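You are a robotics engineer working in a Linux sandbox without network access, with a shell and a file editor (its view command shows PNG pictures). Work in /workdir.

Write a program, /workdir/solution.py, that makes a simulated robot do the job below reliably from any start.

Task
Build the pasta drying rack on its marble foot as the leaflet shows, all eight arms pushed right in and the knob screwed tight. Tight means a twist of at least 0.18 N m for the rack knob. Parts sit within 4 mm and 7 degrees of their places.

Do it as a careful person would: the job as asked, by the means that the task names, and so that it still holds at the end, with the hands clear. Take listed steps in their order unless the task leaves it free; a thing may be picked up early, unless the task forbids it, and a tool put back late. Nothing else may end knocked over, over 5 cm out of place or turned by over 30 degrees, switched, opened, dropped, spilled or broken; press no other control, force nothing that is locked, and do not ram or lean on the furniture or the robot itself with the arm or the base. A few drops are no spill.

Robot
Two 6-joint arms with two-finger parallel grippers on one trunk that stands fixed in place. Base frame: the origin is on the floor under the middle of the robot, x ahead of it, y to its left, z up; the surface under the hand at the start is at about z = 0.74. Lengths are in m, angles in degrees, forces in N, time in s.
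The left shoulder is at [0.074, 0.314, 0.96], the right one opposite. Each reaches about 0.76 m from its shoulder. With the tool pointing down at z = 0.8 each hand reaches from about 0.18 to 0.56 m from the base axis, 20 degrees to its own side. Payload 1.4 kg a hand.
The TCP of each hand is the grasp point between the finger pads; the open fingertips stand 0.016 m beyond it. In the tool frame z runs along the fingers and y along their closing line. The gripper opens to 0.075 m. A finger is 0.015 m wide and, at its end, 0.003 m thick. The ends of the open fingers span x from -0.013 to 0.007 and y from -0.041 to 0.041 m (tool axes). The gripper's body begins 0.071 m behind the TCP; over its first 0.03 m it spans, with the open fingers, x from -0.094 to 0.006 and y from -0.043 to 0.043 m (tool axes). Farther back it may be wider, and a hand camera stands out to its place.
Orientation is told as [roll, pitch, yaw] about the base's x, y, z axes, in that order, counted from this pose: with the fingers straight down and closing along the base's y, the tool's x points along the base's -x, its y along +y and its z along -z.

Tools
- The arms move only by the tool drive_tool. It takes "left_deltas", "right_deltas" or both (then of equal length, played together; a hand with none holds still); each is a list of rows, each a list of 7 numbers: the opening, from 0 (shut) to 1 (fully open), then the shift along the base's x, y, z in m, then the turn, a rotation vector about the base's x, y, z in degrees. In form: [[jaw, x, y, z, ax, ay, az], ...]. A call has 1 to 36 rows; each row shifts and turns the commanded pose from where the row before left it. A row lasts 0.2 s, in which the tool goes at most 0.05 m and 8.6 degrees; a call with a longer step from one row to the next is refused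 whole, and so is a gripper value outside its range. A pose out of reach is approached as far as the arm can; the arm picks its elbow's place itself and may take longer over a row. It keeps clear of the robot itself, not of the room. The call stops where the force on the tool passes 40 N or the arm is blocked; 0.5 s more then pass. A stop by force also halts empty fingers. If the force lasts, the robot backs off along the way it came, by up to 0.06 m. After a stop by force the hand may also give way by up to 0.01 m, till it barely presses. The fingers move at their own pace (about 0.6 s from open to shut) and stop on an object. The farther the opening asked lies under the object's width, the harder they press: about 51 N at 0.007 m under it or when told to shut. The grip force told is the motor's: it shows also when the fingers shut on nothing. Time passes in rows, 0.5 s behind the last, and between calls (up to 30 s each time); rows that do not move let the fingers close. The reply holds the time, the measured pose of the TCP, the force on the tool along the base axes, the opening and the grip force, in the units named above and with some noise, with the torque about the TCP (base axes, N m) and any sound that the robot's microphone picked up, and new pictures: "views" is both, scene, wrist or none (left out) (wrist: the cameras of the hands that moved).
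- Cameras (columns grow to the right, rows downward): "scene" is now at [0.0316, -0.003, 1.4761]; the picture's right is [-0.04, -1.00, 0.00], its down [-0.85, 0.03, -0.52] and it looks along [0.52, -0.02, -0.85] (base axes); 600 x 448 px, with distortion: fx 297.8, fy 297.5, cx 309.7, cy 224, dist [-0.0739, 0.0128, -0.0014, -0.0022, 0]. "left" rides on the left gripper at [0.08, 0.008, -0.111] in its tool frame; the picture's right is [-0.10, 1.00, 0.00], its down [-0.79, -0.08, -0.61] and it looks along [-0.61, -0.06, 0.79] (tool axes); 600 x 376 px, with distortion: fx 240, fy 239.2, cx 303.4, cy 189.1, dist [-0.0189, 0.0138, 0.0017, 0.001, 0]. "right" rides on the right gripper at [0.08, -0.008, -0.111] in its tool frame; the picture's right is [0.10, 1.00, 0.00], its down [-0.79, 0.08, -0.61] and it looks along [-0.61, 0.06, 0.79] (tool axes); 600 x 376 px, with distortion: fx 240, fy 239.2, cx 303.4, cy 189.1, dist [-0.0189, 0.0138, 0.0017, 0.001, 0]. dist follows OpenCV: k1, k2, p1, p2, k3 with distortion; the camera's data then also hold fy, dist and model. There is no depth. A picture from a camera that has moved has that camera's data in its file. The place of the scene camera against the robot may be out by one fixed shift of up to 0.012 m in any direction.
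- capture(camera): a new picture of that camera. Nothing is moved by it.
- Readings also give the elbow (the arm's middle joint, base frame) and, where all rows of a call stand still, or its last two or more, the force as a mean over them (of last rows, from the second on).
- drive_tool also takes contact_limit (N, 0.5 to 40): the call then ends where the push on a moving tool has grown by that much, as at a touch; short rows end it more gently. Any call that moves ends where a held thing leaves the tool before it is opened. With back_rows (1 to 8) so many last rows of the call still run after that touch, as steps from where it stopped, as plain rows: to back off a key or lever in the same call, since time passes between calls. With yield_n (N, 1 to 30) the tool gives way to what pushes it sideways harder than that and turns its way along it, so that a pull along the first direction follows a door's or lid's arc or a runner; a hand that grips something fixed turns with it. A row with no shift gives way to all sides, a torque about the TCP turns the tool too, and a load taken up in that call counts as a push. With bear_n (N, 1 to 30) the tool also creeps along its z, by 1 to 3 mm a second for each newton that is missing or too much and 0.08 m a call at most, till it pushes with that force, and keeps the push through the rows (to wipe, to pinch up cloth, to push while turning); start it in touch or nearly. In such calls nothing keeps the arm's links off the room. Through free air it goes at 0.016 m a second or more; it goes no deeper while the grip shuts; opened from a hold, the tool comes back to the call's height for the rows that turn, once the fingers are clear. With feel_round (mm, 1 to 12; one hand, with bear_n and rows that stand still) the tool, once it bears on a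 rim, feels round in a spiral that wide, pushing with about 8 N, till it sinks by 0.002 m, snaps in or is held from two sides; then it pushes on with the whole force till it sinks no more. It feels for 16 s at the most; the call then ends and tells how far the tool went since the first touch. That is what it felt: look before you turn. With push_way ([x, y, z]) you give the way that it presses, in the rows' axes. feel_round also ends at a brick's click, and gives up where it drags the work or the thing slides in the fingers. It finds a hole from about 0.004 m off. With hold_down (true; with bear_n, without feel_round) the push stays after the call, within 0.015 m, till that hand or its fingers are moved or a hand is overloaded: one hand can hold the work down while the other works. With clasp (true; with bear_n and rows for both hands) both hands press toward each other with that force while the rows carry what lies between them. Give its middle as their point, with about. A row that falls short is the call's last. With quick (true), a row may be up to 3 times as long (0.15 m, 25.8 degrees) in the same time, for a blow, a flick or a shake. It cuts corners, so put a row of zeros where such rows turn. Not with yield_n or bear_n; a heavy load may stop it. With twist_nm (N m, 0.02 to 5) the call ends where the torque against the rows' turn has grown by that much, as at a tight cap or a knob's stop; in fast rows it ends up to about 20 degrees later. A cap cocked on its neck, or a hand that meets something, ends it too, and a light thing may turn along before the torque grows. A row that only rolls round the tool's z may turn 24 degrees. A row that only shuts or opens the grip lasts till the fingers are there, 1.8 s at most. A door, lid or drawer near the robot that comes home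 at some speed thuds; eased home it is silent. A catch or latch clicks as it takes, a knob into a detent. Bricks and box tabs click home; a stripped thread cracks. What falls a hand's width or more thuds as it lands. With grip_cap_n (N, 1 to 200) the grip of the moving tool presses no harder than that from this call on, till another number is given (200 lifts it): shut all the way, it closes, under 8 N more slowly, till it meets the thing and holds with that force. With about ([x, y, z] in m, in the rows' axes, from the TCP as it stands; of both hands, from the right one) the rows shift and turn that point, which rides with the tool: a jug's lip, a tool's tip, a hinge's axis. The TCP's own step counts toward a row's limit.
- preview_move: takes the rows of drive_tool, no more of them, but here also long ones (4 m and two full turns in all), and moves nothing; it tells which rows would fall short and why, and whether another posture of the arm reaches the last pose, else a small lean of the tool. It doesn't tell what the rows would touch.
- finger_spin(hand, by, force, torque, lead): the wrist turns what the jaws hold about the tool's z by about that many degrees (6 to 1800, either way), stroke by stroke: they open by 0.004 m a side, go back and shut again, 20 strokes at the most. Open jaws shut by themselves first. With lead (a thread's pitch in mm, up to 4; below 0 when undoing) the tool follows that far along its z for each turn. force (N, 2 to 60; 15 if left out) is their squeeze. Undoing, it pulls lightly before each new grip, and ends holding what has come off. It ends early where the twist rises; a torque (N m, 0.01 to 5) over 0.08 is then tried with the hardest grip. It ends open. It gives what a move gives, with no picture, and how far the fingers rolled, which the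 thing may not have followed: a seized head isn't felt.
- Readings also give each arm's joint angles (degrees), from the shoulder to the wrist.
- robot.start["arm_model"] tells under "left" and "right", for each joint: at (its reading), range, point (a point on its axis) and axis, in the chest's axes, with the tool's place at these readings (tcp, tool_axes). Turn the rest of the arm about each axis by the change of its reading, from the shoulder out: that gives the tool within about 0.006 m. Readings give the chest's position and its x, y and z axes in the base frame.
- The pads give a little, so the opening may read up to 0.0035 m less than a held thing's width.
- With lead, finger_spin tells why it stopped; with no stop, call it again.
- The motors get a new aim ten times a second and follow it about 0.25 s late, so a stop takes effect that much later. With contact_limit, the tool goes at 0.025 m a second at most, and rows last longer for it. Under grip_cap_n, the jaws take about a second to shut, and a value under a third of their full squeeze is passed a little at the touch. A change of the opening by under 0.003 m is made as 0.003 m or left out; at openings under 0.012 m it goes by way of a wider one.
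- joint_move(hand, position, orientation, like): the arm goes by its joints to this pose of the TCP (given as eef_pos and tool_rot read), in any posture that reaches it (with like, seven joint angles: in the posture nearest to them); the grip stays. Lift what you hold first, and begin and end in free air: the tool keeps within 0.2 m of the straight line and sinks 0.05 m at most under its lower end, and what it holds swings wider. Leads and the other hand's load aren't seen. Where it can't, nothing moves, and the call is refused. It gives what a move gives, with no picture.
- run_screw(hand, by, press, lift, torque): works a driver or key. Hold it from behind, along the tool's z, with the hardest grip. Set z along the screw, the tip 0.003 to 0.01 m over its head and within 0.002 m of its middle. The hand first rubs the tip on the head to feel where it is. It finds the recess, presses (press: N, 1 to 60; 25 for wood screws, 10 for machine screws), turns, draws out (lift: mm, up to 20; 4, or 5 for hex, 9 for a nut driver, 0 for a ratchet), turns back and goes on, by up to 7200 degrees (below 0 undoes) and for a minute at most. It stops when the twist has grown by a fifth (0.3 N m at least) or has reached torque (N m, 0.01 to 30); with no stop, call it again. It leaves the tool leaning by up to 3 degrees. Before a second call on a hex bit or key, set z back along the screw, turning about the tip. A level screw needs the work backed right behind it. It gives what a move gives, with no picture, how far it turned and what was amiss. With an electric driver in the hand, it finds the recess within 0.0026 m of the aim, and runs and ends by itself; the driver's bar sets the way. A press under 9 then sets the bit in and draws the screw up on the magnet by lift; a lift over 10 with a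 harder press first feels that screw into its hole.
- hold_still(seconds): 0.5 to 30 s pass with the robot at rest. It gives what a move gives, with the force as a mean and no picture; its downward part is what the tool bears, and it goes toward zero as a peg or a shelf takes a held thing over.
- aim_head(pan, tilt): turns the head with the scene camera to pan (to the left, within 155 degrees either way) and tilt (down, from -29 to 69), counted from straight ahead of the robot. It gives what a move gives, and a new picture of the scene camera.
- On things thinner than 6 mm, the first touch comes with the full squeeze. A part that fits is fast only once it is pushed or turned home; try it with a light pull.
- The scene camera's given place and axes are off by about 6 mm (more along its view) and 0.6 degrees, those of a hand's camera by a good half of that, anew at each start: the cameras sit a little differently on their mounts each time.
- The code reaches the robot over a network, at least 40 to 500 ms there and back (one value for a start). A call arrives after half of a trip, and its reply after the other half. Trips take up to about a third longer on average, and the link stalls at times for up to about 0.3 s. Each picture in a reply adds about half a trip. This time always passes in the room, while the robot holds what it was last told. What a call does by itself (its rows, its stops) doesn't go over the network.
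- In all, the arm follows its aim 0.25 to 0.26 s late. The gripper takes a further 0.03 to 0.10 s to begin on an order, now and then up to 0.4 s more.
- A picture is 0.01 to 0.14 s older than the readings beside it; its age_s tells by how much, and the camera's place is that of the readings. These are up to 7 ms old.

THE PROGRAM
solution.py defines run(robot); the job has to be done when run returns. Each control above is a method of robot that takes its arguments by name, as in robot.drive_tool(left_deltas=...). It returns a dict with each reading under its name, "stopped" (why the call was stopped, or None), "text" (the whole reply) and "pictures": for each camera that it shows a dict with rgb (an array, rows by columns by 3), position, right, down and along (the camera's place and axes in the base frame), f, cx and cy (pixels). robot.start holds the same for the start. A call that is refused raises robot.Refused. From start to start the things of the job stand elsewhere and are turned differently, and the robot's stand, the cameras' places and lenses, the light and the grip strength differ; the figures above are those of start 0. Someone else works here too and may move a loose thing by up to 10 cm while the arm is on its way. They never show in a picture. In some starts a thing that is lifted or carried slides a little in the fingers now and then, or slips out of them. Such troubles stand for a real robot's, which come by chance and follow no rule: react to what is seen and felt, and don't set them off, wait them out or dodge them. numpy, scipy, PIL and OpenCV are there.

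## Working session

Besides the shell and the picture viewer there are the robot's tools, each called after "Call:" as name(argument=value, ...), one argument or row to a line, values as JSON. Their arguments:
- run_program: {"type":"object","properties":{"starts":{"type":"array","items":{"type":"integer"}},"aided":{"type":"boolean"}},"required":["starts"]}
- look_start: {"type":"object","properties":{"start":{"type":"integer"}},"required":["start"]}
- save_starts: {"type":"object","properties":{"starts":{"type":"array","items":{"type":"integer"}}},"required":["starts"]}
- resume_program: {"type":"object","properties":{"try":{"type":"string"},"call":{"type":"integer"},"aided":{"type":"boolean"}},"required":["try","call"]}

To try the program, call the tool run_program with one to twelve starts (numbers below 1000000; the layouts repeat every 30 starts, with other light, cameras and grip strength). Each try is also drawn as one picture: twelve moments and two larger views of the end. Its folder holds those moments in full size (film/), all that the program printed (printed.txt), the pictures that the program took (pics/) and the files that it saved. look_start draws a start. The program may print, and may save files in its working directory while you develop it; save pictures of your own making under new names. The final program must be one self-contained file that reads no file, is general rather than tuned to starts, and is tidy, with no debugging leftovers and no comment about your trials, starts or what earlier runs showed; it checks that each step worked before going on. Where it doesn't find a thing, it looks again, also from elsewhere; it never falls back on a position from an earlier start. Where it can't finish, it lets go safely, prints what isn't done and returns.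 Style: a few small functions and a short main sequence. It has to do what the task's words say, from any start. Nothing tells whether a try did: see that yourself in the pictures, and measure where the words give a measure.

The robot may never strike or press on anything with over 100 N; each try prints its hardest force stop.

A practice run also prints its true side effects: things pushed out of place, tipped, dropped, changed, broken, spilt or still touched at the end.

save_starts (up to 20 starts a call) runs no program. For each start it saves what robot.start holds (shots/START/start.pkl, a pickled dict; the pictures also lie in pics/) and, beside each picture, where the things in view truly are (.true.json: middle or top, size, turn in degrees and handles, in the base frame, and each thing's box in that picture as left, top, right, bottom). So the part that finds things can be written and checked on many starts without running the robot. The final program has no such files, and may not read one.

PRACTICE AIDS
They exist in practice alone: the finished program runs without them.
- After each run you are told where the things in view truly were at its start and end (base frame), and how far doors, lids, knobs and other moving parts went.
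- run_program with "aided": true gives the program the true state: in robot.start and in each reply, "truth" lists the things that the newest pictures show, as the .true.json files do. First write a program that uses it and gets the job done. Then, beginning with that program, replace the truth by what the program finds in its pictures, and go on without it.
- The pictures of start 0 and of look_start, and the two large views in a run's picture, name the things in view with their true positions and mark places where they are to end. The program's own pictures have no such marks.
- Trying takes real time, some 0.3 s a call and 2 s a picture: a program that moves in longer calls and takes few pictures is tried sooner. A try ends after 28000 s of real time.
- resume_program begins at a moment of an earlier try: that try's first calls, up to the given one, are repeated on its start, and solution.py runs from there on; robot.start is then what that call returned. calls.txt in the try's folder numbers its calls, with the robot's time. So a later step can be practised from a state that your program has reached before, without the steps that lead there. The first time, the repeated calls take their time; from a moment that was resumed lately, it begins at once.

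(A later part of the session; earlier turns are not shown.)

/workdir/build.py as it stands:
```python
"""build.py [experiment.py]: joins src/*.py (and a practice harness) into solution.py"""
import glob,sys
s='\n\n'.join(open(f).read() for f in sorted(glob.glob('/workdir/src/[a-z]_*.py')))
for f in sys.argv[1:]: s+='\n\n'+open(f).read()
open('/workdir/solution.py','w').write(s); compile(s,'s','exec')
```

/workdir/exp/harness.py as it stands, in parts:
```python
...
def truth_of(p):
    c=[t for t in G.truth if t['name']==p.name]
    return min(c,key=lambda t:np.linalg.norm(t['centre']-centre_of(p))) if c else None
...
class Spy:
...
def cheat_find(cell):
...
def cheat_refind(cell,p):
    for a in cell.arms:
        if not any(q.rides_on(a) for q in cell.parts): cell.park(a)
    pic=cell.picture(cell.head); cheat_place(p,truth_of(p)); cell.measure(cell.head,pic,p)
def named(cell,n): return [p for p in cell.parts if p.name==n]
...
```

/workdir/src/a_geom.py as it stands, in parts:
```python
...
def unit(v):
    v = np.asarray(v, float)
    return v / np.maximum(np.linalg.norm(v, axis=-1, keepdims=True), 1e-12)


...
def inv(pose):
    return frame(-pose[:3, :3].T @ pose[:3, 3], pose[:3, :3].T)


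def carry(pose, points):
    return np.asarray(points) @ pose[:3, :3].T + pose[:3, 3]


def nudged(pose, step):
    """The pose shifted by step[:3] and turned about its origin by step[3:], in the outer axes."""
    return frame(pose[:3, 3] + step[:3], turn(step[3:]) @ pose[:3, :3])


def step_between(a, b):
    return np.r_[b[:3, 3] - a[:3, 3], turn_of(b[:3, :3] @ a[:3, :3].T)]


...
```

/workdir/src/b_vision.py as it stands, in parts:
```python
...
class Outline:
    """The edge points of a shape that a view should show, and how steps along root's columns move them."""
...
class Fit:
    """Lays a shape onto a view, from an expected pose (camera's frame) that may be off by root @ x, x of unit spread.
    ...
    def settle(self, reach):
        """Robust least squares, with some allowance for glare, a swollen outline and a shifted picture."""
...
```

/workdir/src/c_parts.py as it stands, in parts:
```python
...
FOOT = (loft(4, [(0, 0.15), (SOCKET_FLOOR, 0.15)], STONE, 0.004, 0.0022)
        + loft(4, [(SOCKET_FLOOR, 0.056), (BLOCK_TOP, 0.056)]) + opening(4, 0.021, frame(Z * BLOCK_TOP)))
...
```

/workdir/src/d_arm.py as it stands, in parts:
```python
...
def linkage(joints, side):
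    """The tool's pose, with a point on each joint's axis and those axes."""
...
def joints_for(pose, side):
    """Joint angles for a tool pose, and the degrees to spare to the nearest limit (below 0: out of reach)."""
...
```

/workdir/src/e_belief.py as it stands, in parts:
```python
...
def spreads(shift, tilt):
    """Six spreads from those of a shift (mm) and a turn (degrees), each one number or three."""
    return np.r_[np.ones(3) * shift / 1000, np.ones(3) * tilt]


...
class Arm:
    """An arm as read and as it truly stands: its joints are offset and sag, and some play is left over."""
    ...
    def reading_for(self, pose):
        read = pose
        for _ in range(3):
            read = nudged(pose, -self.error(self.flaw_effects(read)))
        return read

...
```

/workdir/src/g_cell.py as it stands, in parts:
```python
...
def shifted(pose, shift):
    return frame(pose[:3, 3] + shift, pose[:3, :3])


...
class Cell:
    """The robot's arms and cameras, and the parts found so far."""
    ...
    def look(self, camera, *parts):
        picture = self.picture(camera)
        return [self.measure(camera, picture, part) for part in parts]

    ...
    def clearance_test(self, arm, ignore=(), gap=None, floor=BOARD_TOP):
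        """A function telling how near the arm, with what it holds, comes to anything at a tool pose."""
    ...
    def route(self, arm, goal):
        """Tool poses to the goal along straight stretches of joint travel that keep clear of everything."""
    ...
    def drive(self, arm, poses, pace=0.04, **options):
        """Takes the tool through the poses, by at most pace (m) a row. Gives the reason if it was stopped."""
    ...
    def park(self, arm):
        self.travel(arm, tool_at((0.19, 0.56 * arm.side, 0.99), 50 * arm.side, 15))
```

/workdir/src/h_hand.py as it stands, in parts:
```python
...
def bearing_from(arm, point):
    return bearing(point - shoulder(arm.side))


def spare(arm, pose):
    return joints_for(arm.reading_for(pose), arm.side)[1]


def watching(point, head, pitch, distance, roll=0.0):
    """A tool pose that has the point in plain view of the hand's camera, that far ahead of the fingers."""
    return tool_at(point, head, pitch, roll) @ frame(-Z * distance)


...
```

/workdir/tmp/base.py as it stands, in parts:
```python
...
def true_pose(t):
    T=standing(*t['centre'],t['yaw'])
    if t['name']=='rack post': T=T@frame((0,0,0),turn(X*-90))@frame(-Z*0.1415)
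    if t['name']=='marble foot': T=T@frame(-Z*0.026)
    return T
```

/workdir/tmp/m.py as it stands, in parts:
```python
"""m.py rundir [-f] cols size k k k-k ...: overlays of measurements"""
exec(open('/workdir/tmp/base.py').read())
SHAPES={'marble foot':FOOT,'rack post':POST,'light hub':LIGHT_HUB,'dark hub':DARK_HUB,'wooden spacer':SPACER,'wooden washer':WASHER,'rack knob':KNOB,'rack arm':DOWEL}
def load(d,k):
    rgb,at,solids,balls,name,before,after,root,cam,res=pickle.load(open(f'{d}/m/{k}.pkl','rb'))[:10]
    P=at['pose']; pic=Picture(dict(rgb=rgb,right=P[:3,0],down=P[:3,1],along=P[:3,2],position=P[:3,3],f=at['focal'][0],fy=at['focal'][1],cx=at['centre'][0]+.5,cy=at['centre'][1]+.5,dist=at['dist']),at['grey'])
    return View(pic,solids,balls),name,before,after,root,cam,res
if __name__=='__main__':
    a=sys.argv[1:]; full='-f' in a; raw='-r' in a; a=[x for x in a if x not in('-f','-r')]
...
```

Call:
run_program(
  starts=[136,137,138,139],
  aided=true,
)

```text
start 136: the program ran to its end; ended at 114 s after 47 calls; force stops 0; side effects: none; picture: runs/011_start136/film.png
truly, at the start (base frame, m): marble foot middle [0.503, -0.002, 0.766], turned 104.0 degrees; rack post middle [0.508, -0.325, 0.772], turned -89.0 degrees; light hub middle [0.608, -0.221, 0.755], turned 52.0 degrees; rack arm middle [0.36, 0.231, 0.764], turned -91.0 degrees; rack arm middle [0.396, 0.23, 0.764], turned -91.0 degrees; rack arm middle [0.436, 0.229, 0.764], turned -91.0 degrees; rack arm middle [0.474, 0.228, 0.764], turned -91.0 degrees; dark hub middle [0.546, -0.469, 0.763], turned -89.0 degrees; rack arm middle [0.512, 0.227, 0.764], turned -91.0 degrees; rack arm middle [0.55, 0.226, 0.764], turned -91.0 degrees; rack arm middle [0.588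, 0.225, 0.764], turned -91.0 degrees; rack arm middle [0.626, 0.225, 0.764], turned -91.0 degrees; wooden spacer middle [0.471, -0.399, 0.768], turned 105.0 degrees; wooden washer middle [0.471, -0.461, 0.76], turned 91.0 degrees; rack knob middle [0.389, -0.391, 0.763], turned 96.0 degrees; hub board middle [0.51, -0.4, 0.753], turned -89.0 degrees
truly, at the end (base frame, m): marble foot middle [0.503, -0.002, 0.766], turned 104.0 degrees; rack post middle [0.508, -0.325, 0.772], turned -89.0 degrees; light hub middle [0.608, -0.221, 0.755], turned 52.0 degrees; rack arm middle [0.36, 0.231, 0.764], turned -91.0 degrees; rack arm middle [0.396, 0.23, 0.764], turned -91.0 degrees; rack arm middle [0.436, 0.229, 0.764], turned -91.0 degrees; rack arm middle [0.474, 0.228, 0.764], turned -91.0 degrees; dark hub middle [0.546, -0.469, 0.763], turned -89.0 degrees; rack arm middle [0.512, 0.227, 0.764], turned -91.0 degrees; rack arm middle [0.55, 0.226, 0.764], turned -91.0 degrees; rack arm middle [0.588, 0.225, 0.764], turned -91.0 degrees; rack arm middle [0.626, 0.225, 0.764], turned -91.0 degrees; wooden spacer middle [0.471, -0.399, 0.768], turned 105.0 degrees; wooden washer middle [0.471, -0.461, 0.76], turned 91.0 degrees; rack knob middle [0.389, -0.391, 0.763], turned 96.0 degrees; hub board middle [0.51, -0.4, 0.753], turned -89.0 degrees

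start 137: the program ran to its end; ended at 133 s after 47 calls; force stops 0; side effects: none; picture: runs/011_start137/film.png
truly, at the start (base frame, m): marble foot middle [0.486, -0.157, 0.766], turned -55.0 degrees; rack post middle [0.5, -0.405, 0.772], turned -90.0 degrees; light hub middle [0.625, -0.56, 0.763], turned 50.0 degrees; rack arm middle [0.387, 0.131, 0.764], turned -92.0 degrees; rack arm middle [0.423, 0.129, 0.764], turned -92.0 degrees; rack arm middle [0.463, 0.128, 0.764], turned -92.0 degrees; rack arm middle [0.501, 0.126, 0.764], turned -92.0 degrees; dark hub middle [0.366, -0.571, 0.763], turned 82.0 degrees; rack arm middle [0.539, 0.124, 0.764], turned -92.0 degrees; rack arm middle [0.577, 0.123, 0.764], turned -92.0 degrees; rack arm middle [0.615, 0.121, 0.764], turned -92.0 degrees; rack arm middle [0.653, 0.12, 0.764], turned -92.0 degrees; wooden spacer middle [0.52, -0.475, 0.768], turned -142.0 degrees; wooden washer middle [0.46, -0.54, 0.76], turned 90.0 degrees; rack knob middle [0.381, -0.335, 0.755], turned 57.0 degrees; hub board middle [0.5, -0.48, 0.753], turned -90.0 degrees
truly, at the end (base frame, m): marble foot middle [0.486, -0.157, 0.766], turned -55.0 degrees; rack post middle [0.5, -0.405, 0.772], turned -90.0 degrees; light hub middle [0.625, -0.56, 0.763], turned 50.0 degrees; rack arm middle [0.387, 0.131, 0.764], turned -92.0 degrees; rack arm middle [0.423, 0.129, 0.764], turned -92.0 degrees; rack arm middle [0.463, 0.128, 0.764], turned -92.0 degrees; rack arm middle [0.501, 0.126, 0.764], turned -92.0 degrees; dark hub middle [0.366, -0.571, 0.763], turned 82.0 degrees; rack arm middle [0.539, 0.124, 0.764], turned -92.0 degrees; rack arm middle [0.577, 0.123, 0.764], turned -92.0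 degrees; rack arm middle [0.615, 0.121, 0.764], turned -92.0 degrees; rack arm middle [0.653, 0.12, 0.764], turned -92.0 degrees; wooden spacer middle [0.52, -0.475, 0.768], turned -142.0 degrees; wooden washer middle [0.46, -0.54, 0.76], turned 90.0 degrees; rack knob middle [0.381, -0.335, 0.755], turned 57.0 degrees; hub board middle [0.5, -0.48, 0.753], turned -90.0 degrees

start 138: the program ran to its end; ended at 113 s after 45 calls; force stops 0; side effects: none; picture: runs/011_start138/film.png
truly, at the start (base frame, m): marble foot middle [0.496, -0.022, 0.766], turned 18.0 degrees; rack post middle [0.487, -0.285, 0.772], turned -91.0 degrees; light hub middle [0.753, -0.282, 0.755], turned -92.0 degrees; rack arm middle [0.388, 0.309, 0.764], turned -101.0 degrees; rack arm middle [0.423, 0.302, 0.764], turned -101.0 degrees; rack arm middle [0.463, 0.295, 0.764], turned -101.0 degrees; rack arm middle [0.5, 0.288, 0.764], turned -101.0 degrees; dark hub middle [0.52, -0.431, 0.763], turned -91.0 degrees; rack arm middle [0.537, 0.281, 0.764], turned -101.0 degrees; rack arm middle [0.575, 0.274, 0.764], turned -101.0 degrees; rack arm middle [0.612, 0.267, 0.764], turned -101.0 degrees; rack arm middle [0.649, 0.26, 0.764], turned -101.0 degrees; wooden spacer middle [0.488, -0.348, 0.768], turned 101.0 degrees; wooden washer middle [0.445, -0.42, 0.76], turned 89.0 degrees; rack knob middle [0.333, -0.388, 0.763], turned -163.0 degrees; hub board middle [0.486, -0.36, 0.753], turned -91.0 degrees
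truly, at the end (base frame, m): marble foot middle [0.496, -0.022, 0.766], turned 18.0 degrees; rack post middle [0.487, -0.285, 0.772], turned -91.0 degrees; light hub middle [0.753, -0.282, 0.755], turned -92.0 degrees; rack arm middle [0.388, 0.309, 0.764], turned -101.0 degrees; rack arm middle [0.423, 0.302, 0.764], turned -101.0 degrees; rack arm middle [0.463, 0.295, 0.764], turned -101.0 degrees; rack arm middle [0.5, 0.288, 0.764], turned -101.0 degrees; dark hub middle [0.52, -0.431, 0.763], turned -91.0 degrees; rack arm middle [0.537, 0.281, 0.764], turned -101.0 degrees; rack arm middle [0.575, 0.274, 0.764], turned -101.0 degrees; rack arm middle [0.612, 0.267, 0.764], turned -101.0 degrees; rack arm middle [0.649, 0.26, 0.764], turned -101.0 degrees; wooden spacer middle [0.488, -0.348, 0.768], turned 101.0 degrees; wooden washer middle [0.445, -0.42, 0.76], turned 89.0 degrees; rack knob middle [0.333, -0.388, 0.763], turned -163.0 degrees; hub board middle [0.486, -0.36, 0.753], turned -91.0 degrees

start 139: the program ran to its end; ended at 145 s after 46 calls; force stops 0; side effects: none; picture: runs/011_start139/film.png
truly, at the start (base frame, m): marble foot middle [0.487, 0.049, 0.766], turned -126.0 degrees; rack post middle [0.5, -0.205, 0.772], turned -90.0 degrees; light hub middle [0.775, -0.368, 0.755], turned 127.0 degrees; rack arm middle [0.362, 0.339, 0.764], turned -93.0 degrees; rack arm middle [0.398, 0.338, 0.764], turned -93.0 degrees; rack arm middle [0.438, 0.335, 0.764], turned -93.0 degrees; rack arm middle [0.476, 0.333, 0.764], turned -93.0 degrees; dark hub middle [0.535, -0.35, 0.763], turned -90.0 degrees; rack arm middle [0.514, 0.331, 0.764], turned -93.0 degrees; rack arm middle [0.552, 0.329, 0.764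], turned -93.0 degrees; rack arm middle [0.59, 0.327, 0.764], turned -93.0 degrees; rack arm middle [0.628, 0.325, 0.764], turned -93.0 degrees; wooden spacer middle [0.569, -0.14, 0.76], turned 147.0 degrees; wooden washer middle [0.46, -0.34, 0.76], turned 90.0 degrees; rack knob middle [0.328, -0.298, 0.76], turned -60.0 degrees; hub board middle [0.5, -0.28, 0.753], turned -90.0 degrees
truly, at the end (base frame, m): marble foot middle [0.487, 0.049, 0.766], turned -126.0 degrees; rack post middle [0.5, -0.205, 0.772], turned -90.0 degrees; light hub middle [0.775, -0.368, 0.755], turned 127.0 degrees; rack arm middle [0.362, 0.339, 0.764], turned -93.0 degrees; rack arm middle [0.398, 0.338, 0.764], turned -93.0 degrees; rack arm middle [0.438, 0.335, 0.764], turned -93.0 degrees; rack arm middle [0.476, 0.333, 0.764], turned -93.0 degrees; dark hub middle [0.535, -0.35, 0.763], turned -90.0 degrees; rack arm middle [0.514, 0.331, 0.764], turned -93.0 degrees; rack arm middle [0.552, 0.329, 0.764], turned -93.0 degrees; rack arm middle [0.59, 0.327, 0.764], turned -93.0 degrees; rack arm middle [0.628, 0.325, 0.764], turned -93.0 degrees; wooden spacer middle [0.569, -0.14, 0.76], turned 147.0 degrees; wooden washer middle [0.46, -0.34, 0.76], turned 90.0 degrees; rack knob middle [0.328, -0.298, 0.76], turned -60.0 degrees
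```

```bash
cd /workdir; for d in runs/011*6 runs/011*7; do echo $d; grep -v '\]    ' $d/log.txt | tail -n +16| cut -c1-170; done
```

```text
runs/011_start136
[6 18s] #16 left sees marble foot: True q0.73 n338 |x|1.9 step (9.2 8.0 -9.7 | 1.3 1.5 0.9) est-true (0.5 -1.0 -0.0) yaw 104.0 tilt 0
[8 21s] #17 left sees marble foot: True q0.69 n340 |x|2.4 step (4.7 -2.3 11.9 | -0.7 -0.6 -0.1) est-true (2.1 -2.1 -0.0) yaw 104.0 tilt 0
[10 26s] #18 left sees marble foot: True q0.65 n323 |x|0.9 step (-1.7 -1.4 -0.9 | 0.1 0.5 -0.1) est-true (2.3 -2.2 -0.0) yaw 104.0 tilt 0
[12 31s] #19 left sees marble foot: True q0.58 n311 |x|0.8 step (0.2 -1.3 -0.3 | -0.1 0.2 -0.1) est-true (2.3 -2.1 -0.0) yaw 104.0 tilt 0
[14 38s] #20 left sees marble foot: True q0.83 n312 |x|1.7 step (-3.9 -2.6 -0.9 | 0.0 0.4 -0.2) est-true (2.1 -2.0 -0.0) yaw 104.0 tilt 0
[16 43s] #21 left sees marble foot: True q0.86 n346 |x|1.1 step (-0.9 2.3 -0.4 | 0.3 0.3 -0.1) est-true (2.2 -2.0 -0.0) yaw 104.0 tilt 0
[16 43s] left flaws [-0.4 -0.9  1.1 -1.8 -0.6  0.2  0.  -0.1 -0.3  0.4] (-3.5 1.4 -0.3 | 0.0 -0.1 -0.0) mount (4.4 -1.9 -3.2 | 0.1 0.0 0.1)
[18 50s] #22 left sees rack arm: True q1.00 n81 |x|0.9 step (-2.1 -1.3 0.1 | -0.3 0.4 -0.4) est-true (1.2 0.3 0.0) yaw -91.0 tilt 11
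[20 54s] #23 left sees rack arm: True q1.00 n80 |x|0.9 step (-1.0 -0.9 0.5 | -0.1 0.1 -0.3) est-true (2.3 0.4 0.0) yaw -91.0 tilt 11
[22 57s] #24 left sees rack arm: True q0.95 n83 |x|1.2 step (-1.1 -2.3 0.6 | -0.1 0.0 -0.5) est-true (3.3 0.8 0.1) yaw -91.0 tilt 11
[22 57s] left flaws [-0.3 -1.   0.9 -2.1 -0.6  0.1  0.1 -0.1  0.1  0.6] (-3.9 1.3 0.1 | 0.1 -0.1 -0.0) mount (4.6 -1.9 -3.1 | 0.1 0.1 0.1) sd (1.2 1.2 1.7 | 0.2 0.2 0.3)
[26 72s] #25 right sees marble foot: True q0.81 n353 |x|2.3 step (8.1 13.4 21.0 | 3.2 -1.2 -2.5) est-true (1.8 -1.5 -0.0) yaw 104.0 tilt 0
[28 75s] #26 right sees marble foot: True q0.86 n322 |x|1.4 step (-2.2 -1.3 -4.5 | -0.2 0.2 -0.2) est-true (1.0 -1.9 -0.0) yaw 104.0 tilt 0
[30 80s] #27 right sees marble foot: True q0.83 n298 |x|2.3 step (-1.5 2.7 5.8 | 1.3 -0.7 -0.2) est-true (1.1 -2.1 -0.0) yaw 104.0 tilt 0
[32 84s] #28 right sees marble foot: True q0.89 n335 |x|2.2 step (0.7 -6.0 -6.0 | -0.3 0.3 -0.3) est-true (0.6 -2.4 -0.0) yaw 104.0 tilt 0
[34 90s] #29 right sees marble foot: True q0.78 n379 |x|0.9 step (0.2 2.8 0.1 | 0.2 0.0 0.1) est-true (0.6 -2.3 -0.0) yaw 104.0 tilt 0
[34 90s] right flaws [-0.8  0.9 -0.4  1.6  1.1 -3.6 -0.   0.   0.8  0.1] (3.1 0.2 0.1 | -0.1 -0.1 -0.0) mount (3.6 1.5 1.2 | -0.1 0.2 -0.2)
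[36 94s] #30 right sees rack knob: True q0.68 n73 |x|1.4 step (-1.0 -4.5 -2.0 | -1.3 0.4 0.1) est-true (-3.1 -5.9 -1.3) yaw 96.0 tilt 0
[38 97s] #31 right sees wooden spacer: True q0.87 n138 |x|1.7 step (-2.7 1.8 -1.2 | -0.4 -0.4 -0.5) est-true (-2.3 -4.3 -0.1) yaw 105.0 tilt 0
[40 99s] #32 right sees wooden washer: True q0.81 n110 |x|0.9 step (0.9 -1.8 -0.6 | 0.1 0.2 -0.2) est-true (-2.2 -6.1 -0.0) yaw 91.0 tilt 0
[42 101s] #33 right sees rack post: True q0.92 n125 |x|1.4 step (-0.5 2.6 -0.3 | 0.0 -0.1 -0.7) est-true (-1.7 -5.1 -0.1) yaw -89.0 tilt 90
[44 104s] #34 right sees dark hub: True q0.83 n251 |x|1.5 step (-2.6 -0.9 2.6 | -1.1 -1.0 0.1) est-true (-4.0 -5.2 2.5) yaw -89.0 tilt 0
[46 107s] #35 right sees light hub: True q0.83 n219 |x|1.2 step (-2.6 -0.4 2.6 | -0.7 -1.2 -0.2) est-true (-2.2 -4.1 2.5) yaw 52.0 tilt 0
[46 107s] right flaws [-0.5  0.9  0.1  1.8  1.1 -3.4 -0.   0.   0.5  0.3] (5.2 -0.2 0.0 | -0.2 -0.2 -0.0) mount (3.3 1.2 0.6 | -0.1 0.2 -0.2) sd (1.2 1.2 1.6 | 0.2 0.2 0.
runs/011_start137
[6 24s] #16 left sees marble foot: True q0.76 n284 |x|1.3 step (0.2 -8.1 9.0 | -1.9 0.0 1.3) est-true (1.4 -1.1 0.0) yaw -55.0 tilt 0
[8 27s] #17 left sees marble foot: True q0.80 n314 |x|1.7 step (-4.2 -1.1 1.7 | -0.5 0.0 0.1) est-true (1.0 -0.6 0.0) yaw -55.0 tilt 0
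[10 32s] #18 left sees marble foot: True q0.76 n288 |x|0.5 step (0.7 -0.1 -0.1 | -0.0 -0.2 -0.1) est-true (0.9 -0.5 0.0) yaw -55.0 tilt 0
[12 38s] #19 left sees marble foot: True q0.73 n259 |x|0.9 step (-1.5 -0.9 -0.7 | -0.0 0.1 -0.2) est-true (0.9 -0.6 0.0) yaw -55.0 tilt 0
[15 47s] #20 left sees marble foot: True q0.79 n372 |x|1.3 step (-3.4 -1.3 -1.0 | -0.1 0.1 -0.2) est-true (0.6 -0.2 0.0) yaw -55.0 tilt 0
[17 53s] #21 left sees marble foot: True q0.78 n349 |x|0.6 step (-1.2 -0.6 0.2 | -0.1 0.2 -0.1) est-true (0.6 -0.2 0.0) yaw -55.0 tilt 0
[17 53s] left flaws [ 0.6 -0.1  0.1  0.4 -0.3  1.8  0.  -0.   0.6 -0.5] (1.6 -1.1 1.1 | 0.0 -0.2 0.0) mount (1.9 -1.0 1.0 | 0.1 0.0 0.1)
[19 59s] #22 left sees rack arm: True q0.97 n77 |x|2.3 step (8.8 -2.0 1.5 | -0.5 -0.8 -1.6) est-true (-5.6 0.8 -0.0) yaw -92.0 tilt 11
[21 64s] #23 left sees rack arm: True q0.97 n78 |x|2.7 step (0.5 -1.2 0.8 | -0.1 -0.2 2.6) est-true (-5.3 6.9 0.0) yaw -92.0 tilt 11
[23 67s] #24 left sees rack arm: True q0.98 n81 |x|3.6 step (-8.6 -0.8 -2.9 | -0.0 0.3 0.0) est-true (-0.0 0.4 0.1) yaw -92.0 tilt 11
[23 67s] left flaws [ 0.6  0.6  1.3  1.6 -0.3  1.7 -0.  -0.1 -0.9 -0.2] (1.5 -1.0 2.9 | 0.2 -0.2 0.0) mount (1.3 -1.2 1.6 | 0.1 0.1 0.1) sd (1.2 1.3 1.6 | 0.2 0.2 0.3)
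[26 82s] #25 right sees marble foot: True q0.83 n320 |x|3.5 step (8.5 22.2 22.2 | 5.6 -1.9 -2.4) est-true (-0.5 0.4 0.0) yaw -55.0 tilt 0
[28 86s] #26 right sees marble foot: True q0.87 n263 |x|1.9 step (-3.2 -2.7 -4.7 | -0.2 -0.1 0.1) est-true (-1.8 0.1 0.0) yaw -55.0 tilt 0
[30 92s] #27 right sees marble foot: True q0.73 n326 |x|2.2 step (-2.3 3.6 0.5 | 1.2 -0.4 0.0) est-true (-1.9 -0.5 0.0) yaw -55.0 tilt 0
[32 96s] #28 right sees marble foot: True q0.86 n364 |x|1.4 step (-1.2 -2.7 -5.8 | -0.2 0.5 -0.1) est-true (-2.2 -0.6 0.0) yaw -55.0 tilt 0
[34 102s] #29 right sees marble foot: True q0.88 n317 |x|0.8 step (-0.1 1.4 -1.0 | -0.0 -0.0 -0.0) est-true (-2.2 -0.5 0.0) yaw -55.0 tilt 0
[34 102s] right flaws [ 0.   1.2 -0.5  2.3 -1.7 -4.5 -0.1  0.   1.3 -0.3] (3.9 0.5 0.7 | -0.1 -0.2 0.0) mount (0.7 -0.5 2.2 | 0.0 -0.1 -0.2)
[36 108s] #30 right sees dark hub: True q0.88 n214 |x|2.9 step (-4.8 -10.1 2.5 | -2.0 -0.7 -0.5) est-true (-6.7 -6.1 0.7) yaw 82.0 tilt 0
[38 112s] #31 right sees rack knob: True q0.67 n71 |x|0.9 step (0.9 -1.3 0.4 | -0.5 2.7 0.3) est-true (-5.1 -2.4 -0.3) yaw 57.0 tilt 0
[40 117s] #32 right sees wooden washer: True q0.75 n112 |x|0.8 step (-0.8 -0.6 -0.8 | -0.2 -0.1 0.0) est-true (-6.3 -5.4 -0.0) yaw 90.0 tilt 0
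[42 120s] #33 right sees rack post: True q0.96 n150 |x|0.8 step (-0.2 0.4 -1.2 | -0.0 -0.1 -0.2) est-true (-5.5 -4.5 -0.1) yaw -90.0 tilt 90
[44 122s] #34 right sees wooden spacer: True q0.91 n136 |x|0.6 step (-0.2 1.1 -0.1 | 0.2 -0.3 0.3) est-true (-5.0 -4.2 0.0) yaw -142.0 tilt 0
[46 127s] #35 right sees light hub: True q0.79 n236 |x|1.1 step (-1.4 -1.1 1.9 | -0.1 -0.3 -0.0) est-true (-5.8 -5.7 1.0) yaw 50.0 tilt 0
[46 127s] right flaws [ 0.5  0.6  0.1  2.1 -1.9 -4.2 -0.   0.   1.4  0.2] (7.1 0.2 0.1 | 0.1 -0.4 0.0) mount (0.3 -0.1 0.2 | 0.1 -0.1 -0.2) sd (1.2 1.2 1.6 | 0.2 0.2 0.3)
```

```bash
cd /workdir; cat > exp/e3.py <<'E'
def main(robot):
    cell=Cell(Spy(robot)); cheat_find(cell); foot=named(cell,'marble foot')[0]; rnd=np.random.default_rng(1); D=[]
    Arm.PLAY=spreads(3,0.7)
    for a in cell.arms:
        n=0; old=[]
        while n<56:
            c=foot.position+Z*0.03
            T=watching(c,bearing_from(a,c)+rnd.uniform(-85,85),rnd.uniform(5,85),rnd.uniform(0.1,0.3),rnd.uniform(-70,70))
            T=shifted(T,rnd.normal(0,0.02,3))
            if n%4==3: T=old[-3]
            if spare(a,T)<4 or cell.clearance_test(a)(T)<0.03 or T[0,3]>0.7 or T[2,3]>1.1: continue
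            try: R=cell.route(a,T)
            except Trouble: old.append(old[-1]); continue
            qs=[joints_for(a.read,a.side)[0]]+[joints_for(a.reading_for(p),a.side)[0] for p in R]
            cell.drive(a,R); o=G.reply; old.append(T); n+=1
            ok=cell.look(a.camera,foot)[0]
            D.append(dict(h=a.name,k=G.k,read=a.read,mount=a.mount,qs=np.array(qs),ok=ok,truth=truth_of(foot),F=o[a.name+'_contact_force'],T=o[a.name+'_torque']))
            pickle.dump(D,open('D.pkl','wb'))
            if not ok: cheat_refind(cell,foot)
        cell.park(a)
E
python3 build.py exp/harness.py exp/e3.py
```

```text
(no output)
```

Call:
run_program(
  starts=[140,141,142,143],
  aided=true,
)

```text
start 140: the simulator could not run this start; take another

start 141: the program ran to its end; ended at 663 s after 236 calls; force stops 0; side effects: none; picture: runs/012_start141/film.png
truly, at the start (base frame, m): marble foot middle [0.609, 0.037, 0.766], turned -72.0 degrees; rack post middle [0.531, -0.201, 0.772], turned -89.0 degrees; light hub middle [0.681, -0.302, 0.763], turned -45.0 degrees; rack arm middle [0.418, 0.345, 0.764], turned -102.0 degrees; rack arm middle [0.453, 0.338, 0.764], turned -102.0 degrees; rack arm middle [0.492, 0.33, 0.764], turned -102.0 degrees; rack arm middle [0.529, 0.322, 0.764], turned -102.0 degrees; dark hub middle [0.569, -0.346, 0.763], turned -89.0 degrees; rack arm middle [0.566, 0.314, 0.764], turned -102.0 degrees; rack arm middle [0.604, 0.306, 0.764], turned -102.0 degrees; rack arm middle [0.641, 0.298, 0.764], turned -102.0 degrees; rack arm middle [0.678, 0.291, 0.764], turned -102.0 degrees; wooden spacer middle [0.533, -0.264, 0.768], turned -149.0 degrees; wooden washer middle [0.494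, -0.337, 0.76], turned 91.0 degrees; rack knob middle [0.385, -0.304, 0.763], turned -154.0 degrees; hub board middle [0.533, -0.276, 0.753], turned -89.0 degrees
truly, at the end (base frame, m): marble foot middle [0.609, 0.037, 0.766], turned -72.0 degrees; rack post middle [0.531, -0.201, 0.772], turned -89.0 degrees; light hub middle [0.681, -0.302, 0.763], turned -45.0 degrees; rack arm middle [0.418, 0.345, 0.764], turned -102.0 degrees; rack arm middle [0.453, 0.338, 0.764], turned -102.0 degrees; rack arm middle [0.492, 0.33, 0.764], turned -102.0 degrees; rack arm middle [0.529, 0.322, 0.764], turned -102.0 degrees; dark hub middle [0.569, -0.346, 0.763], turned -89.0 degrees; rack arm middle [0.566, 0.314, 0.764], turned -102.0 degrees; rack arm middle [0.604, 0.306, 0.764], turned -102.0 degrees; rack arm middle [0.641, 0.298, 0.764], turned -102.0 degrees; rack arm middle [0.678, 0.291, 0.764], turned -102.0 degrees; wooden spacer middle [0.533, -0.264, 0.768], turned -149.0 degrees; wooden washer middle [0.494, -0.337, 0.76], turned 91.0 degrees; rack knob middle [0.385, -0.304, 0.763], turned -154.0 degrees

start 142: the program ran to its end; ended at 618 s after 232 calls; force stops 0; side effects: none; picture: runs/012_start142/film.png
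truly, at the start (base frame, m): marble foot middle [0.494, -0.05, 0.766], turned 89.0 degrees; rack post middle [0.445, -0.393, 0.772], turned -94.0 degrees; light hub middle [0.634, -0.273, 0.755], turned 21.0 degrees; rack arm middle [0.331, 0.232, 0.764], turned -105.0 degrees; rack arm middle [0.366, 0.223, 0.764], turned -105.0 degrees; rack arm middle [0.405, 0.212, 0.764], turned -105.0 degrees; rack arm middle [0.441, 0.202, 0.764], turned -105.0 degrees; dark hub middle [0.404, -0.456, 0.763], turned 179.0 degrees; rack arm middle [0.478, 0.192, 0.764], turned -105.0 degrees; rack arm middle [0.515, 0.181, 0.764], turned -105.0 degrees; rack arm middle [0.551, 0.171, 0.764], turned -105.0 degrees; rack arm middle [0.588, 0.161, 0.764], turned -105.0 degrees; wooden spacer middle [0.462, -0.305, 0.76], turned 28.0 degrees; wooden washer middle [0.395, -0.525, 0.76], turned 86.0 degrees; rack knob middle [0.329, -0.519, 0.763], turned 86.0 degrees; hub board middle [0.44, -0.468, 0.753], turned -94.0 degrees
truly, at the end (base frame, m): marble foot middle [0.494, -0.05, 0.766], turned 89.0 degrees; rack post middle [0.445, -0.393, 0.772], turned -94.0 degrees; light hub middle [0.634, -0.273, 0.755], turned 21.0 degrees; rack arm middle [0.331, 0.232, 0.764], turned -105.0 degrees; rack arm middle [0.366, 0.223, 0.764], turned -105.0 degrees; rack arm middle [0.405, 0.212, 0.764], turned -105.0 degrees; rack arm middle [0.441, 0.202, 0.764], turned -105.0 degrees; dark hub middle [0.404, -0.456, 0.763], turned 179.0 degrees; rack arm middle [0.478, 0.192, 0.764], turned -105.0 degrees; rack arm middle [0.515, 0.181, 0.764], turned -105.0 degrees; rack arm middle [0.551, 0.171, 0.764], turned -105.0 degrees; rack arm middle [0.588, 0.161, 0.764], turned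 -105.0 degrees; wooden spacer middle [0.462, -0.305, 0.76], turned 28.0 degrees; wooden washer middle [0.395, -0.525, 0.76], turned 86.0 degrees; rack knob middle [0.329, -0.519, 0.763], turned 86.0 degrees; hub board middle [0.44, -0.468, 0.753], turned -94.0 degrees

start 143: the program ran to its end; ended at 696 s after 236 calls; force stops 0; side effects: none; picture: runs/012_start143/film.png
truly, at the start (base frame, m): marble foot middle [0.52, 0.066, 0.766], turned -92.0 degrees; rack post middle [0.492, -0.261, 0.772], turned -92.0 degrees; light hub middle [0.734, -0.188, 0.755], turned 7.0 degrees; rack arm middle [0.4, 0.397, 0.764], turned -111.0 degrees; rack arm middle [0.433, 0.384, 0.764], turned -111.0 degrees; rack arm middle [0.471, 0.37, 0.764], turned -111.0 degrees; rack arm middle [0.507, 0.357, 0.764], turned -111.0 degrees; dark hub middle [0.523, -0.407, 0.763], turned -92.0 degrees; rack arm middle [0.542, 0.343, 0.764], turned -111.0 degrees; rack arm middle [0.578, 0.33, 0.764], turned -111.0 degrees; rack arm middle [0.613, 0.316, 0.764], turned -111.0 degrees; rack arm middle [0.649, 0.303, 0.764], turned -111.0 degrees; wooden spacer middle [0.498, -0.188, 0.76], turned 44.0 degrees; wooden washer middle [0.448, -0.395, 0.76], turned 88.0 degrees; rack knob middle [0.367, -0.417, 0.763], turned 159.0 degrees; hub board middle [0.49, -0.336, 0.753], turned -92.0 degrees
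truly, at the end (base frame, m): marble foot middle [0.52, 0.066, 0.766], turned -92.0 degrees; rack post middle [0.492, -0.261, 0.772], turned -92.0 degrees; light hub middle [0.734, -0.188, 0.755], turned 7.0 degrees; rack arm middle [0.4, 0.397, 0.764], turned -111.0 degrees; rack arm middle [0.433, 0.384, 0.764], turned -111.0 degrees; rack arm middle [0.471, 0.37, 0.764], turned -111.0 degrees; rack arm middle [0.507, 0.357, 0.764], turned -111.0 degrees; dark hub middle [0.523, -0.407, 0.763], turned -92.0 degrees; rack arm middle [0.542, 0.343, 0.764], turned -111.0 degrees; rack arm middle [0.578, 0.33, 0.764], turned -111.0 degrees; rack arm middle [0.613, 0.316, 0.764], turned -111.0 degrees; rack arm middle [0.649, 0.303, 0.764], turned -111.0 degrees; wooden spacer middle [0.498, -0.188, 0.76], turned 44.0 degrees; wooden washer middle [0.448, -0.395, 0.76], turned 88.0 degrees; rack knob middle [0.367, -0.417, 0.763], turned 159.0 degrees
```

```bash
cd /workdir; cat > tmp/id1.py <<'E'
__name__='x'; exec(open('/workdir/tmp/m.py').read())
out={}
for d in sorted(glob.glob('runs/012*')):
    try: D=pickle.load(open(d+'/D.pkl','rb'))
    except: continue
    for e in D:
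        v,name,before,after,root,cam,res=load(d,e['k']); root=np.diag(spreads(4,1.5))
        f=Fit.__new__(Fit); f.outline=lambda sp:Outline(v,FOOT,nudged(after,root@f.x),root,sp); f.x=np.zeros(6)
        for r in(3,2,2): f.settle(r)
        e['rel']=nudged(after,root@f.x); e['cov']=root@f.covariance@root.T; e['q']=f.quality
    out[d]=D; print(d,len(D),sum(bool(e['ok']) for e in D),np.mean([e['q'] for e in D]),set((*e['truth']['centre'],e['truth']['yaw']) for e in D if e['truth']))
pickle.dump(out,open('tmp/id.pkl','wb'))
E
python3 tmp/id1.py
cat > tmp/id2.py <<'E'
exec(open('/workdir/tmp/base.py').read())
out=pickle.load(open('tmp/id.pkl','rb')); U=np.r_[1e3,1e3,1e3,1,1,1]
def feats(e,side,foot):
    read=e['read']; q=joints_for(read,side)[0]; _,P,A=linkage(q,side)
    cam=read@e['mount']; seen=cam@e['rel']; y=step_between(seen,foot)*U; p=foot[:3,3]
    J=np.vstack([np.cross(np.radians(A),p-P).T*1000,A.T])
    ms=[(1.2,(P[1]+P[2])/2,1),(1.0,(P[2]+P[3])/2,2),(0.4,P[3],2),(0.4,P[4],3),(0.9,carry(read,(-0.04,0,-0.1)),5)]
    tau=np.array([sum(A[j]@np.cross(c-P[j],[0,0,-9.8*m]) for m,c,k in ms if k>=j) for j in range(6)])
    def rigid(R,o): return np.vstack([np.c_[R,np.cross(R.T,p-o).T*17.45],np.c_[np.zeros((3,3)),R]])
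    dq=e['qs'][-1]-e['qs'][-2]; r=np.radians(q)
    L=np.diff(np.vstack([P,read[:3,3]]),axis=0)[[1,2,3,5]]
    R6=np.kron(np.eye(2),cam[:3,:3]); C=R6@(e['cov']*np.outer(U,U))@R6.T
    return dict(off=J,mount=rigid(cam[:3,:3],cam[:3,3]),base=rigid(np.eye(3),P[0]),grav=(J*tau)[:,1:],gsign=(J*np.tanh(tau/0.03))[:,3:],dir=J*np.tanh(dq/0.2),gain=J*r,
      sin=np.c_[J*np.sin(r),J*np.cos(r)],sin2=np.c_[J*np.sin(2*r),J*np.cos(2*r)],len=np.vstack([unit(L).T,np.zeros((3,4))])),y,C,q,tau,dq
def solve(F,use,floor=(0.3,0.05)):
    A=[np.hstack([f[0][u] for u in use]) for f in F]; W=[np.linalg.inv(np.linalg.cholesky(f[2]+np.diag(np.repeat(floor,3)**2))) for f in F]
    w=np.ones(len(F))
    for it in range(4):
        M=np.vstack([a*w_ for a,w_ in zip([W_@a for W_,a in zip(W,A)],w)]); b=np.concatenate([W_@f[1]*w_ for W_,f,w_ in zip(W,F,w)])
        x=np.linalg.solve(M.T@M+0.2*np.eye(M.shape[1]),M.T@b); r=np.array([f[1]-a@x for f,a in zip(F,A)])
        chi=np.array([np.linalg.norm(W_@r_) for W_,r_ in zip(W,r)]); w=1/np.sqrt(1+(chi/(2*np.median(chi)))**2)
    return x,r,chi
if __name__=='__main__':
  for d,D in out.items():
    for h,side in(('left',1),('right',-1)):
        E=[e for e in D if e['h']==h and e['q']>0.5 and e['truth']]; foot=true_pose(E[0]['truth']); F=[feats(e,side,true_pose(e['truth'])) for e in E]
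        print(d,h,len(E),'meas sd',np.median([np.sqrt(np.diag(f[2])) for f in F],0))
        b=['off','mount','base']
        for use in(b+['grav'],b+['grav','dir'],b+['grav','gsign'],b+['grav','gain'],b+['grav','len'],b+['grav','sin'],b+['grav','dir','gsign'],b+['grav','dir','gsign','sin','len']):
            x,r,chi=solve(F,use); print('   %-40s'%use[3:],r.std(0),'chi %.1f'%np.median(chi),x[23:32])
E
python3 tmp/id2.py
```

```text
runs/012_start140 75 74 0.80298495 {(0.511, 0.016, 0.766, -92.0)}
runs/012_start141 112 112 0.82332313 {(0.609, 0.037, 0.766, -72.0)}
runs/012_start142 112 112 0.8222271 {(0.494, -0.05, 0.766, 89.0)}
runs/012_start143 112 112 0.8151723 {(0.52, 0.066, 0.766, -92.0)}
runs/012_start140 left 56 meas sd [0.8  0.53 0.63 0.31 0.31 0.33]
   ['grav']                                 [1.79 1.48 1.2  0.53 0.41 0.41] chi 4.0 []
   ['grav', 'dir']                          [1.82 1.3  1.16 0.53 0.41 0.37] chi 3.2 [-0.11 -0.04  0.01  0.04 -0.01 -0.05]
   ['grav', 'gsign']                        [1.76 1.47 1.21 0.53 0.42 0.43] chi 4.0 [ 3.82 -0.1   0.31]
   ['grav', 'gain']                         [1.77 1.5  1.05 0.5  0.42 0.4 ] chi 3.9 [-0.06  3.05 -0.06  0.19  0.23 -0.22]
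   ['grav', 'len']                          [1.76 1.49 1.13 0.53 0.42 0.41] chi 3.9 [ 0.52 -1.31 -2.44  3.34]
   ['grav', 'sin']                          [1.63 1.44 1.   0.5  0.43 0.38] chi 3.4 [ 0.2  -2.05  0.09  0.43 -0.39 -0.34 -0.96 -1.03 -0.53]
   ['grav', 'dir', 'gsign']                 [1.81 1.3  1.17 0.53 0.41 0.39] chi 3.2 [-0.11 -0.04  0.01  0.04 -0.01 -0.02  3.79 -0.04  0.23]
   ['grav', 'dir', 'gsign', 'sin', 'len']   [1.64 1.21 0.93 0.51 0.43 0.34] chi 3.0 [-0.11 -0.04  0.02  0.05 -0.02  0.08  3.52 -0.02 -0.4 ]
runs/012_start140 right 19 meas sd [0.7  0.43 0.76 0.36 0.33 0.33]
   ['grav']                                 [1.42 0.93 0.82 0.21 0.15 0.28] chi 2.0 []
   ['grav', 'dir']                          [1.43 0.9  0.81 0.2  0.15 0.27] chi 1.9 [-0.02 -0.    0.02  0.03 -0.01 -0.03]
   ['grav', 'gsign']                        [1.4  0.88 0.85 0.19 0.16 0.27] chi 1.9 [ 0.09  0.19 -0.09]
   ['grav', 'gain']                         [1.25 0.83 0.72 0.23 0.15 0.27] chi 1.8 [ 0.32 -0.94  0.08  0.09 -0.14  0.04]
   ['grav', 'len']                          [1.12 0.9  0.68 0.21 0.17 0.3 ] chi 1.8 [ 2.42 -1.46  0.89 -2.15]
   ['grav', 'sin']                          [0.97 0.75 0.57 0.2  0.15 0.26] chi 1.6 [-0.38 -0.91 -0.09  0.05 -0.23  0.13 -1.95  0.24 -0.21]
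   ['grav', 'dir', 'gsign']                 [1.41 0.88 0.86 0.18 0.17 0.26] chi 1.9 [-0.02 -0.    0.01  0.02  0.   -0.02  0.08  0.19 -0.14]
   ['grav', 'dir', 'gsign', 'sin', 'len']   [0.8  0.71 0.59 0.18 0.14 0.26] chi 1.7 [-0.04  0.    0.03  0.    0.    0.    0.08  0.16 -0.02]
runs/012_start141 left 56 meas sd [0.82 0.64 0.57 0.3  0.3  0.34]
   ['grav']                                 [1.57 1.41 0.81 0.25 0.18 0.2 ] chi 2.9 []
   ['grav', 'dir']                          [1.51 1.33 0.84 0.24 0.17 0.18] chi 2.6 [-0.11 -0.03 -0.01 -0.01 -0.04 -0.03]
   ['grav', 'gsign']                        [1.57 1.41 0.82 0.24 0.18 0.2 ] chi 2.9 [-1.76  0.03  0.15]
   ['grav', 'gain']                         [1.65 1.37 0.86 0.25 0.18 0.23] chi 2.9 [ 0.17  0.47  0.29  0.    0.98 -0.02]
   ['grav', 'len']                          [1.56 1.4  0.81 0.25 0.17 0.2 ] chi 3.0 [-0.99 -0.79 -0.24  1.36]
   ['grav', 'sin']                          [1.57 1.51 0.81 0.24 0.19 0.2 ] chi 2.5 [ 0.67 -1.91  0.24 -0.59  0.27  0.05 -0.83 -0.23 -0.24]
   ['grav', 'dir', 'gsign']                 [1.52 1.33 0.84 0.24 0.17 0.18] chi 2.5 [-0.11 -0.03 -0.01 -0.01 -0.04 -0.02 -1.78  0.03  0.13]
   ['grav', 'dir', 'gsign', 'sin', 'len']   [1.51 1.37 0.81 0.23 0.17 0.23] chi 2.2 [-0.12 -0.03 -0.02 -0.02 -0.08 -0.02 -1.01  0.03  0.38]
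runs/012_start141 right 56 meas sd [1.1  0.69 0.76 0.37 0.34 0.38]
   ['grav']                                 [1.28 1.27 0.68 0.22 0.23 0.32] chi 2.5 []
   ['grav', 'dir']                          [1.41 1.22 0.63 0.24 0.22 0.3 ] chi 2.3 [-0.07 -0.04  0.01 -0.   -0.01 -0.06]
   ['grav', 'gsign']                        [1.26 1.27 0.67 0.23 0.23 0.31] chi 2.5 [1.51 0.04 0.09]
   ['grav', 'gain']                         [1.17 1.23 0.77 0.22 0.24 0.31] chi 2.4 [ 0.16 -0.36  0.47  0.49 -0.34 -0.14]
   ['grav', 'len']                          [1.37 1.31 0.83 0.21 0.24 0.32] chi 2.5 [ 1.53  2.75  1.18 -2.02]
   ['grav', 'sin']                          [1.08 1.22 0.79 0.22 0.21 0.32] chi 2.2 [ 0.43 -1.44  0.56  0.27 -0.7  -0.22  0.38  0.14  0.06]
   ['grav', 'dir', 'gsign']                 [1.38 1.21 0.63 0.24 0.21 0.29] chi 2.4 [-0.07 -0.04  0.01 -0.   -0.02 -0.06  1.52  0.06 -0.03]
   ['grav', 'dir', 'gsign', 'sin', 'len']   [1.21 1.11 0.71 0.2  0.2  0.29] chi 1.9 [-0.09 -0.05 -0.01 -0.02 -0.02 -0.04  1.71  0.01 -0.73]
runs/012_start142 left 56 meas sd [0.78 0.54 0.59 0.31 0.31 0.32]
   ['grav']                                 [1.58 1.57 0.65 0.19 0.18 0.22] chi 2.7 []
   ['grav', 'dir']                          [1.46 1.52 0.68 0.18 0.18 0.2 ] chi 2.3 [-0.14 -0.01  0.01 -0.   -0.07  0.  ]
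   ['grav', 'gsign']                        [1.59 1.56 0.64 0.19 0.18 0.21] chi 2.7 [0.12 0.03 0.15]
   ['grav', 'gain']                         [1.59 1.59 0.7  0.18 0.19 0.21] chi 2.8 [ 0.13 -0.62  0.5   0.22  0.23 -0.01]
   ['grav', 'len']                          [1.53 1.59 0.68 0.18 0.18 0.21] chi 2.6 [1.52 1.99 3.84 0.07]
   ['grav', 'sin']                          [1.47 1.58 0.75 0.18 0.19 0.21] chi 2.7 [ 0.1  -1.87  0.53  0.31 -0.26  0.01  0.06 -0.34  0.37]
   ['grav', 'dir', 'gsign']                 [1.49 1.49 0.67 0.18 0.18 0.19] chi 2.3 [-0.15 -0.01  0.02  0.   -0.08  0.01  0.09  0.1   0.12]
   ['grav', 'dir', 'gsign', 'sin', 'len']   [1.36 1.51 0.68 0.16 0.19 0.18] chi 1.9 [-0.14 -0.02  0.02  0.01 -0.08 -0.02  0.27  0.07  0.24]
runs/012_start142 right 56 meas sd [0.71 0.66 0.76 0.35 0.36 0.34]
   ['grav']                                 [0.97 1.02 0.6  0.19 0.22 0.13] chi 2.0 []
   ['grav', 'dir']                          [0.92 0.97 0.62 0.18 0.23 0.12] chi 1.8 [-0.03 -0.02  0.   -0.    0.04 -0.07]
   ['grav', 'gsign']                        [0.93 1.02 0.62 0.18 0.23 0.13] chi 1.9 [ 0.13 -0.02  0.11]
   ['grav', 'gain']                         [0.93 0.99 0.67 0.18 0.24 0.13] chi 2.1 [ 0.04 -0.44  0.45  0.53  0.2  -0.08]
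   ['grav', 'len']                          [0.93 1.   0.61 0.18 0.21 0.14] chi 2.1 [ 2.79  0.65 -0.31  1.85]
   ['grav', 'sin']                          [0.88 1.   0.61 0.18 0.25 0.13] chi 1.9 [-0.16  0.93  0.33  0.79  0.57 -0.05 -0.44  0.66 -0.52]
   ['grav', 'dir', 'gsign']                 [0.87 0.99 0.64 0.18 0.23 0.11] chi 1.8 [-0.04 -0.02 -0.   -0.01  0.03 -0.05  0.13  0.02  0.04]
   ['grav', 'dir', 'gsign', 'sin', 'len']   [0.79 0.93 0.62 0.16 0.23 0.12] chi 1.6 [-0.04 -0.02 -0.01 -0.03  0.03 -0.06  0.13  0.03 -0.08]
runs/012_start143 left 56 meas sd [0.84 0.48 0.69 0.33 0.33 0.32]
   ['grav']                                 [1.01 1.24 0.74 0.25 0.17 0.21] chi 2.3 []
   ['grav', 'dir']                          [0.97 1.18 0.74 0.26 0.17 0.2 ] chi 2.1 [-0.08 -0.02  0.    0.01 -0.02 -0.06]
   ['grav', 'gsign']                        [1.03 1.22 0.74 0.25 0.17 0.2 ] chi 2.3 [0.03 0.06 0.03]
   ['grav', 'gain']                         [0.98 1.24 0.67 0.27 0.18 0.19] chi 2.4 [ 0.24 -0.12  0.46  0.28  0.27 -0.05]
   ['grav', 'len']                          [0.94 1.24 0.66 0.25 0.16 0.22] chi 2.3 [ 3.23  1.68  2.57 -0.37]
   ['grav', 'sin']                          [0.93 1.25 0.65 0.26 0.17 0.19] chi 2.3 [ 0.27 -0.67  0.44  0.27  0.22 -0.08  0.12 -0.54  0.33]
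   ['grav', 'dir', 'gsign']                 [0.99 1.14 0.74 0.26 0.17 0.18] chi 2.3 [-0.09 -0.02  0.    0.01 -0.03 -0.09  0.05  0.1  -0.12]
   ['grav', 'dir', 'gsign', 'sin', 'len']   [0.86 1.11 0.59 0.25 0.16 0.2 ] chi 1.8 [-0.08 -0.02 -0.01 -0.   -0.03 -0.04  0.07  0.09 -0.12]
runs/012_start143 right 56 meas sd [0.79 0.62 0.73 0.33 0.34 0.36]
   ['grav']                                 [1.34 1.68 0.9  0.19 0.43 0.34] chi 2.4 []
   ['grav', 'dir']                          [1.31 1.61 0.9  0.19 0.43 0.33] chi 2.3 [-0.06 -0.02 -0.01 -0.02 -0.03 -0.01]
   ['grav', 'gsign']                        [1.31 1.62 0.89 0.19 0.43 0.34] chi 2.4 [-0.26 -0.07  0.11]
   ['grav', 'gain']                         [1.31 1.68 0.9  0.19 0.46 0.39] chi 2.2 [0.42 0.35 0.36 0.08 1.15 0.05]
   ['grav', 'len']                          [1.42 1.61 0.91 0.19 0.42 0.34] chi 2.2 [0.92 0.5  2.64 0.09]
   ['grav', 'sin']                          [1.42 1.6  0.9  0.19 0.46 0.39] chi 2.0 [ 0.14  0.14  0.32 -0.03  1.54  0.08 -0.79  0.08 -0.17]
   ['grav', 'dir', 'gsign']                 [1.29 1.58 0.89 0.19 0.43 0.33] chi 2.3 [-0.05 -0.03 -0.01 -0.02 -0.01 -0.   -0.27 -0.04  0.09]
   ['grav', 'dir', 'gsign', 'sin', 'len']   [1.33 1.46 0.89 0.2  0.47 0.39] chi 1.9 [-0.08 -0.02 -0.01 -0.01 -0.06 -0.06 -0.46 -0.01  0.78]
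```

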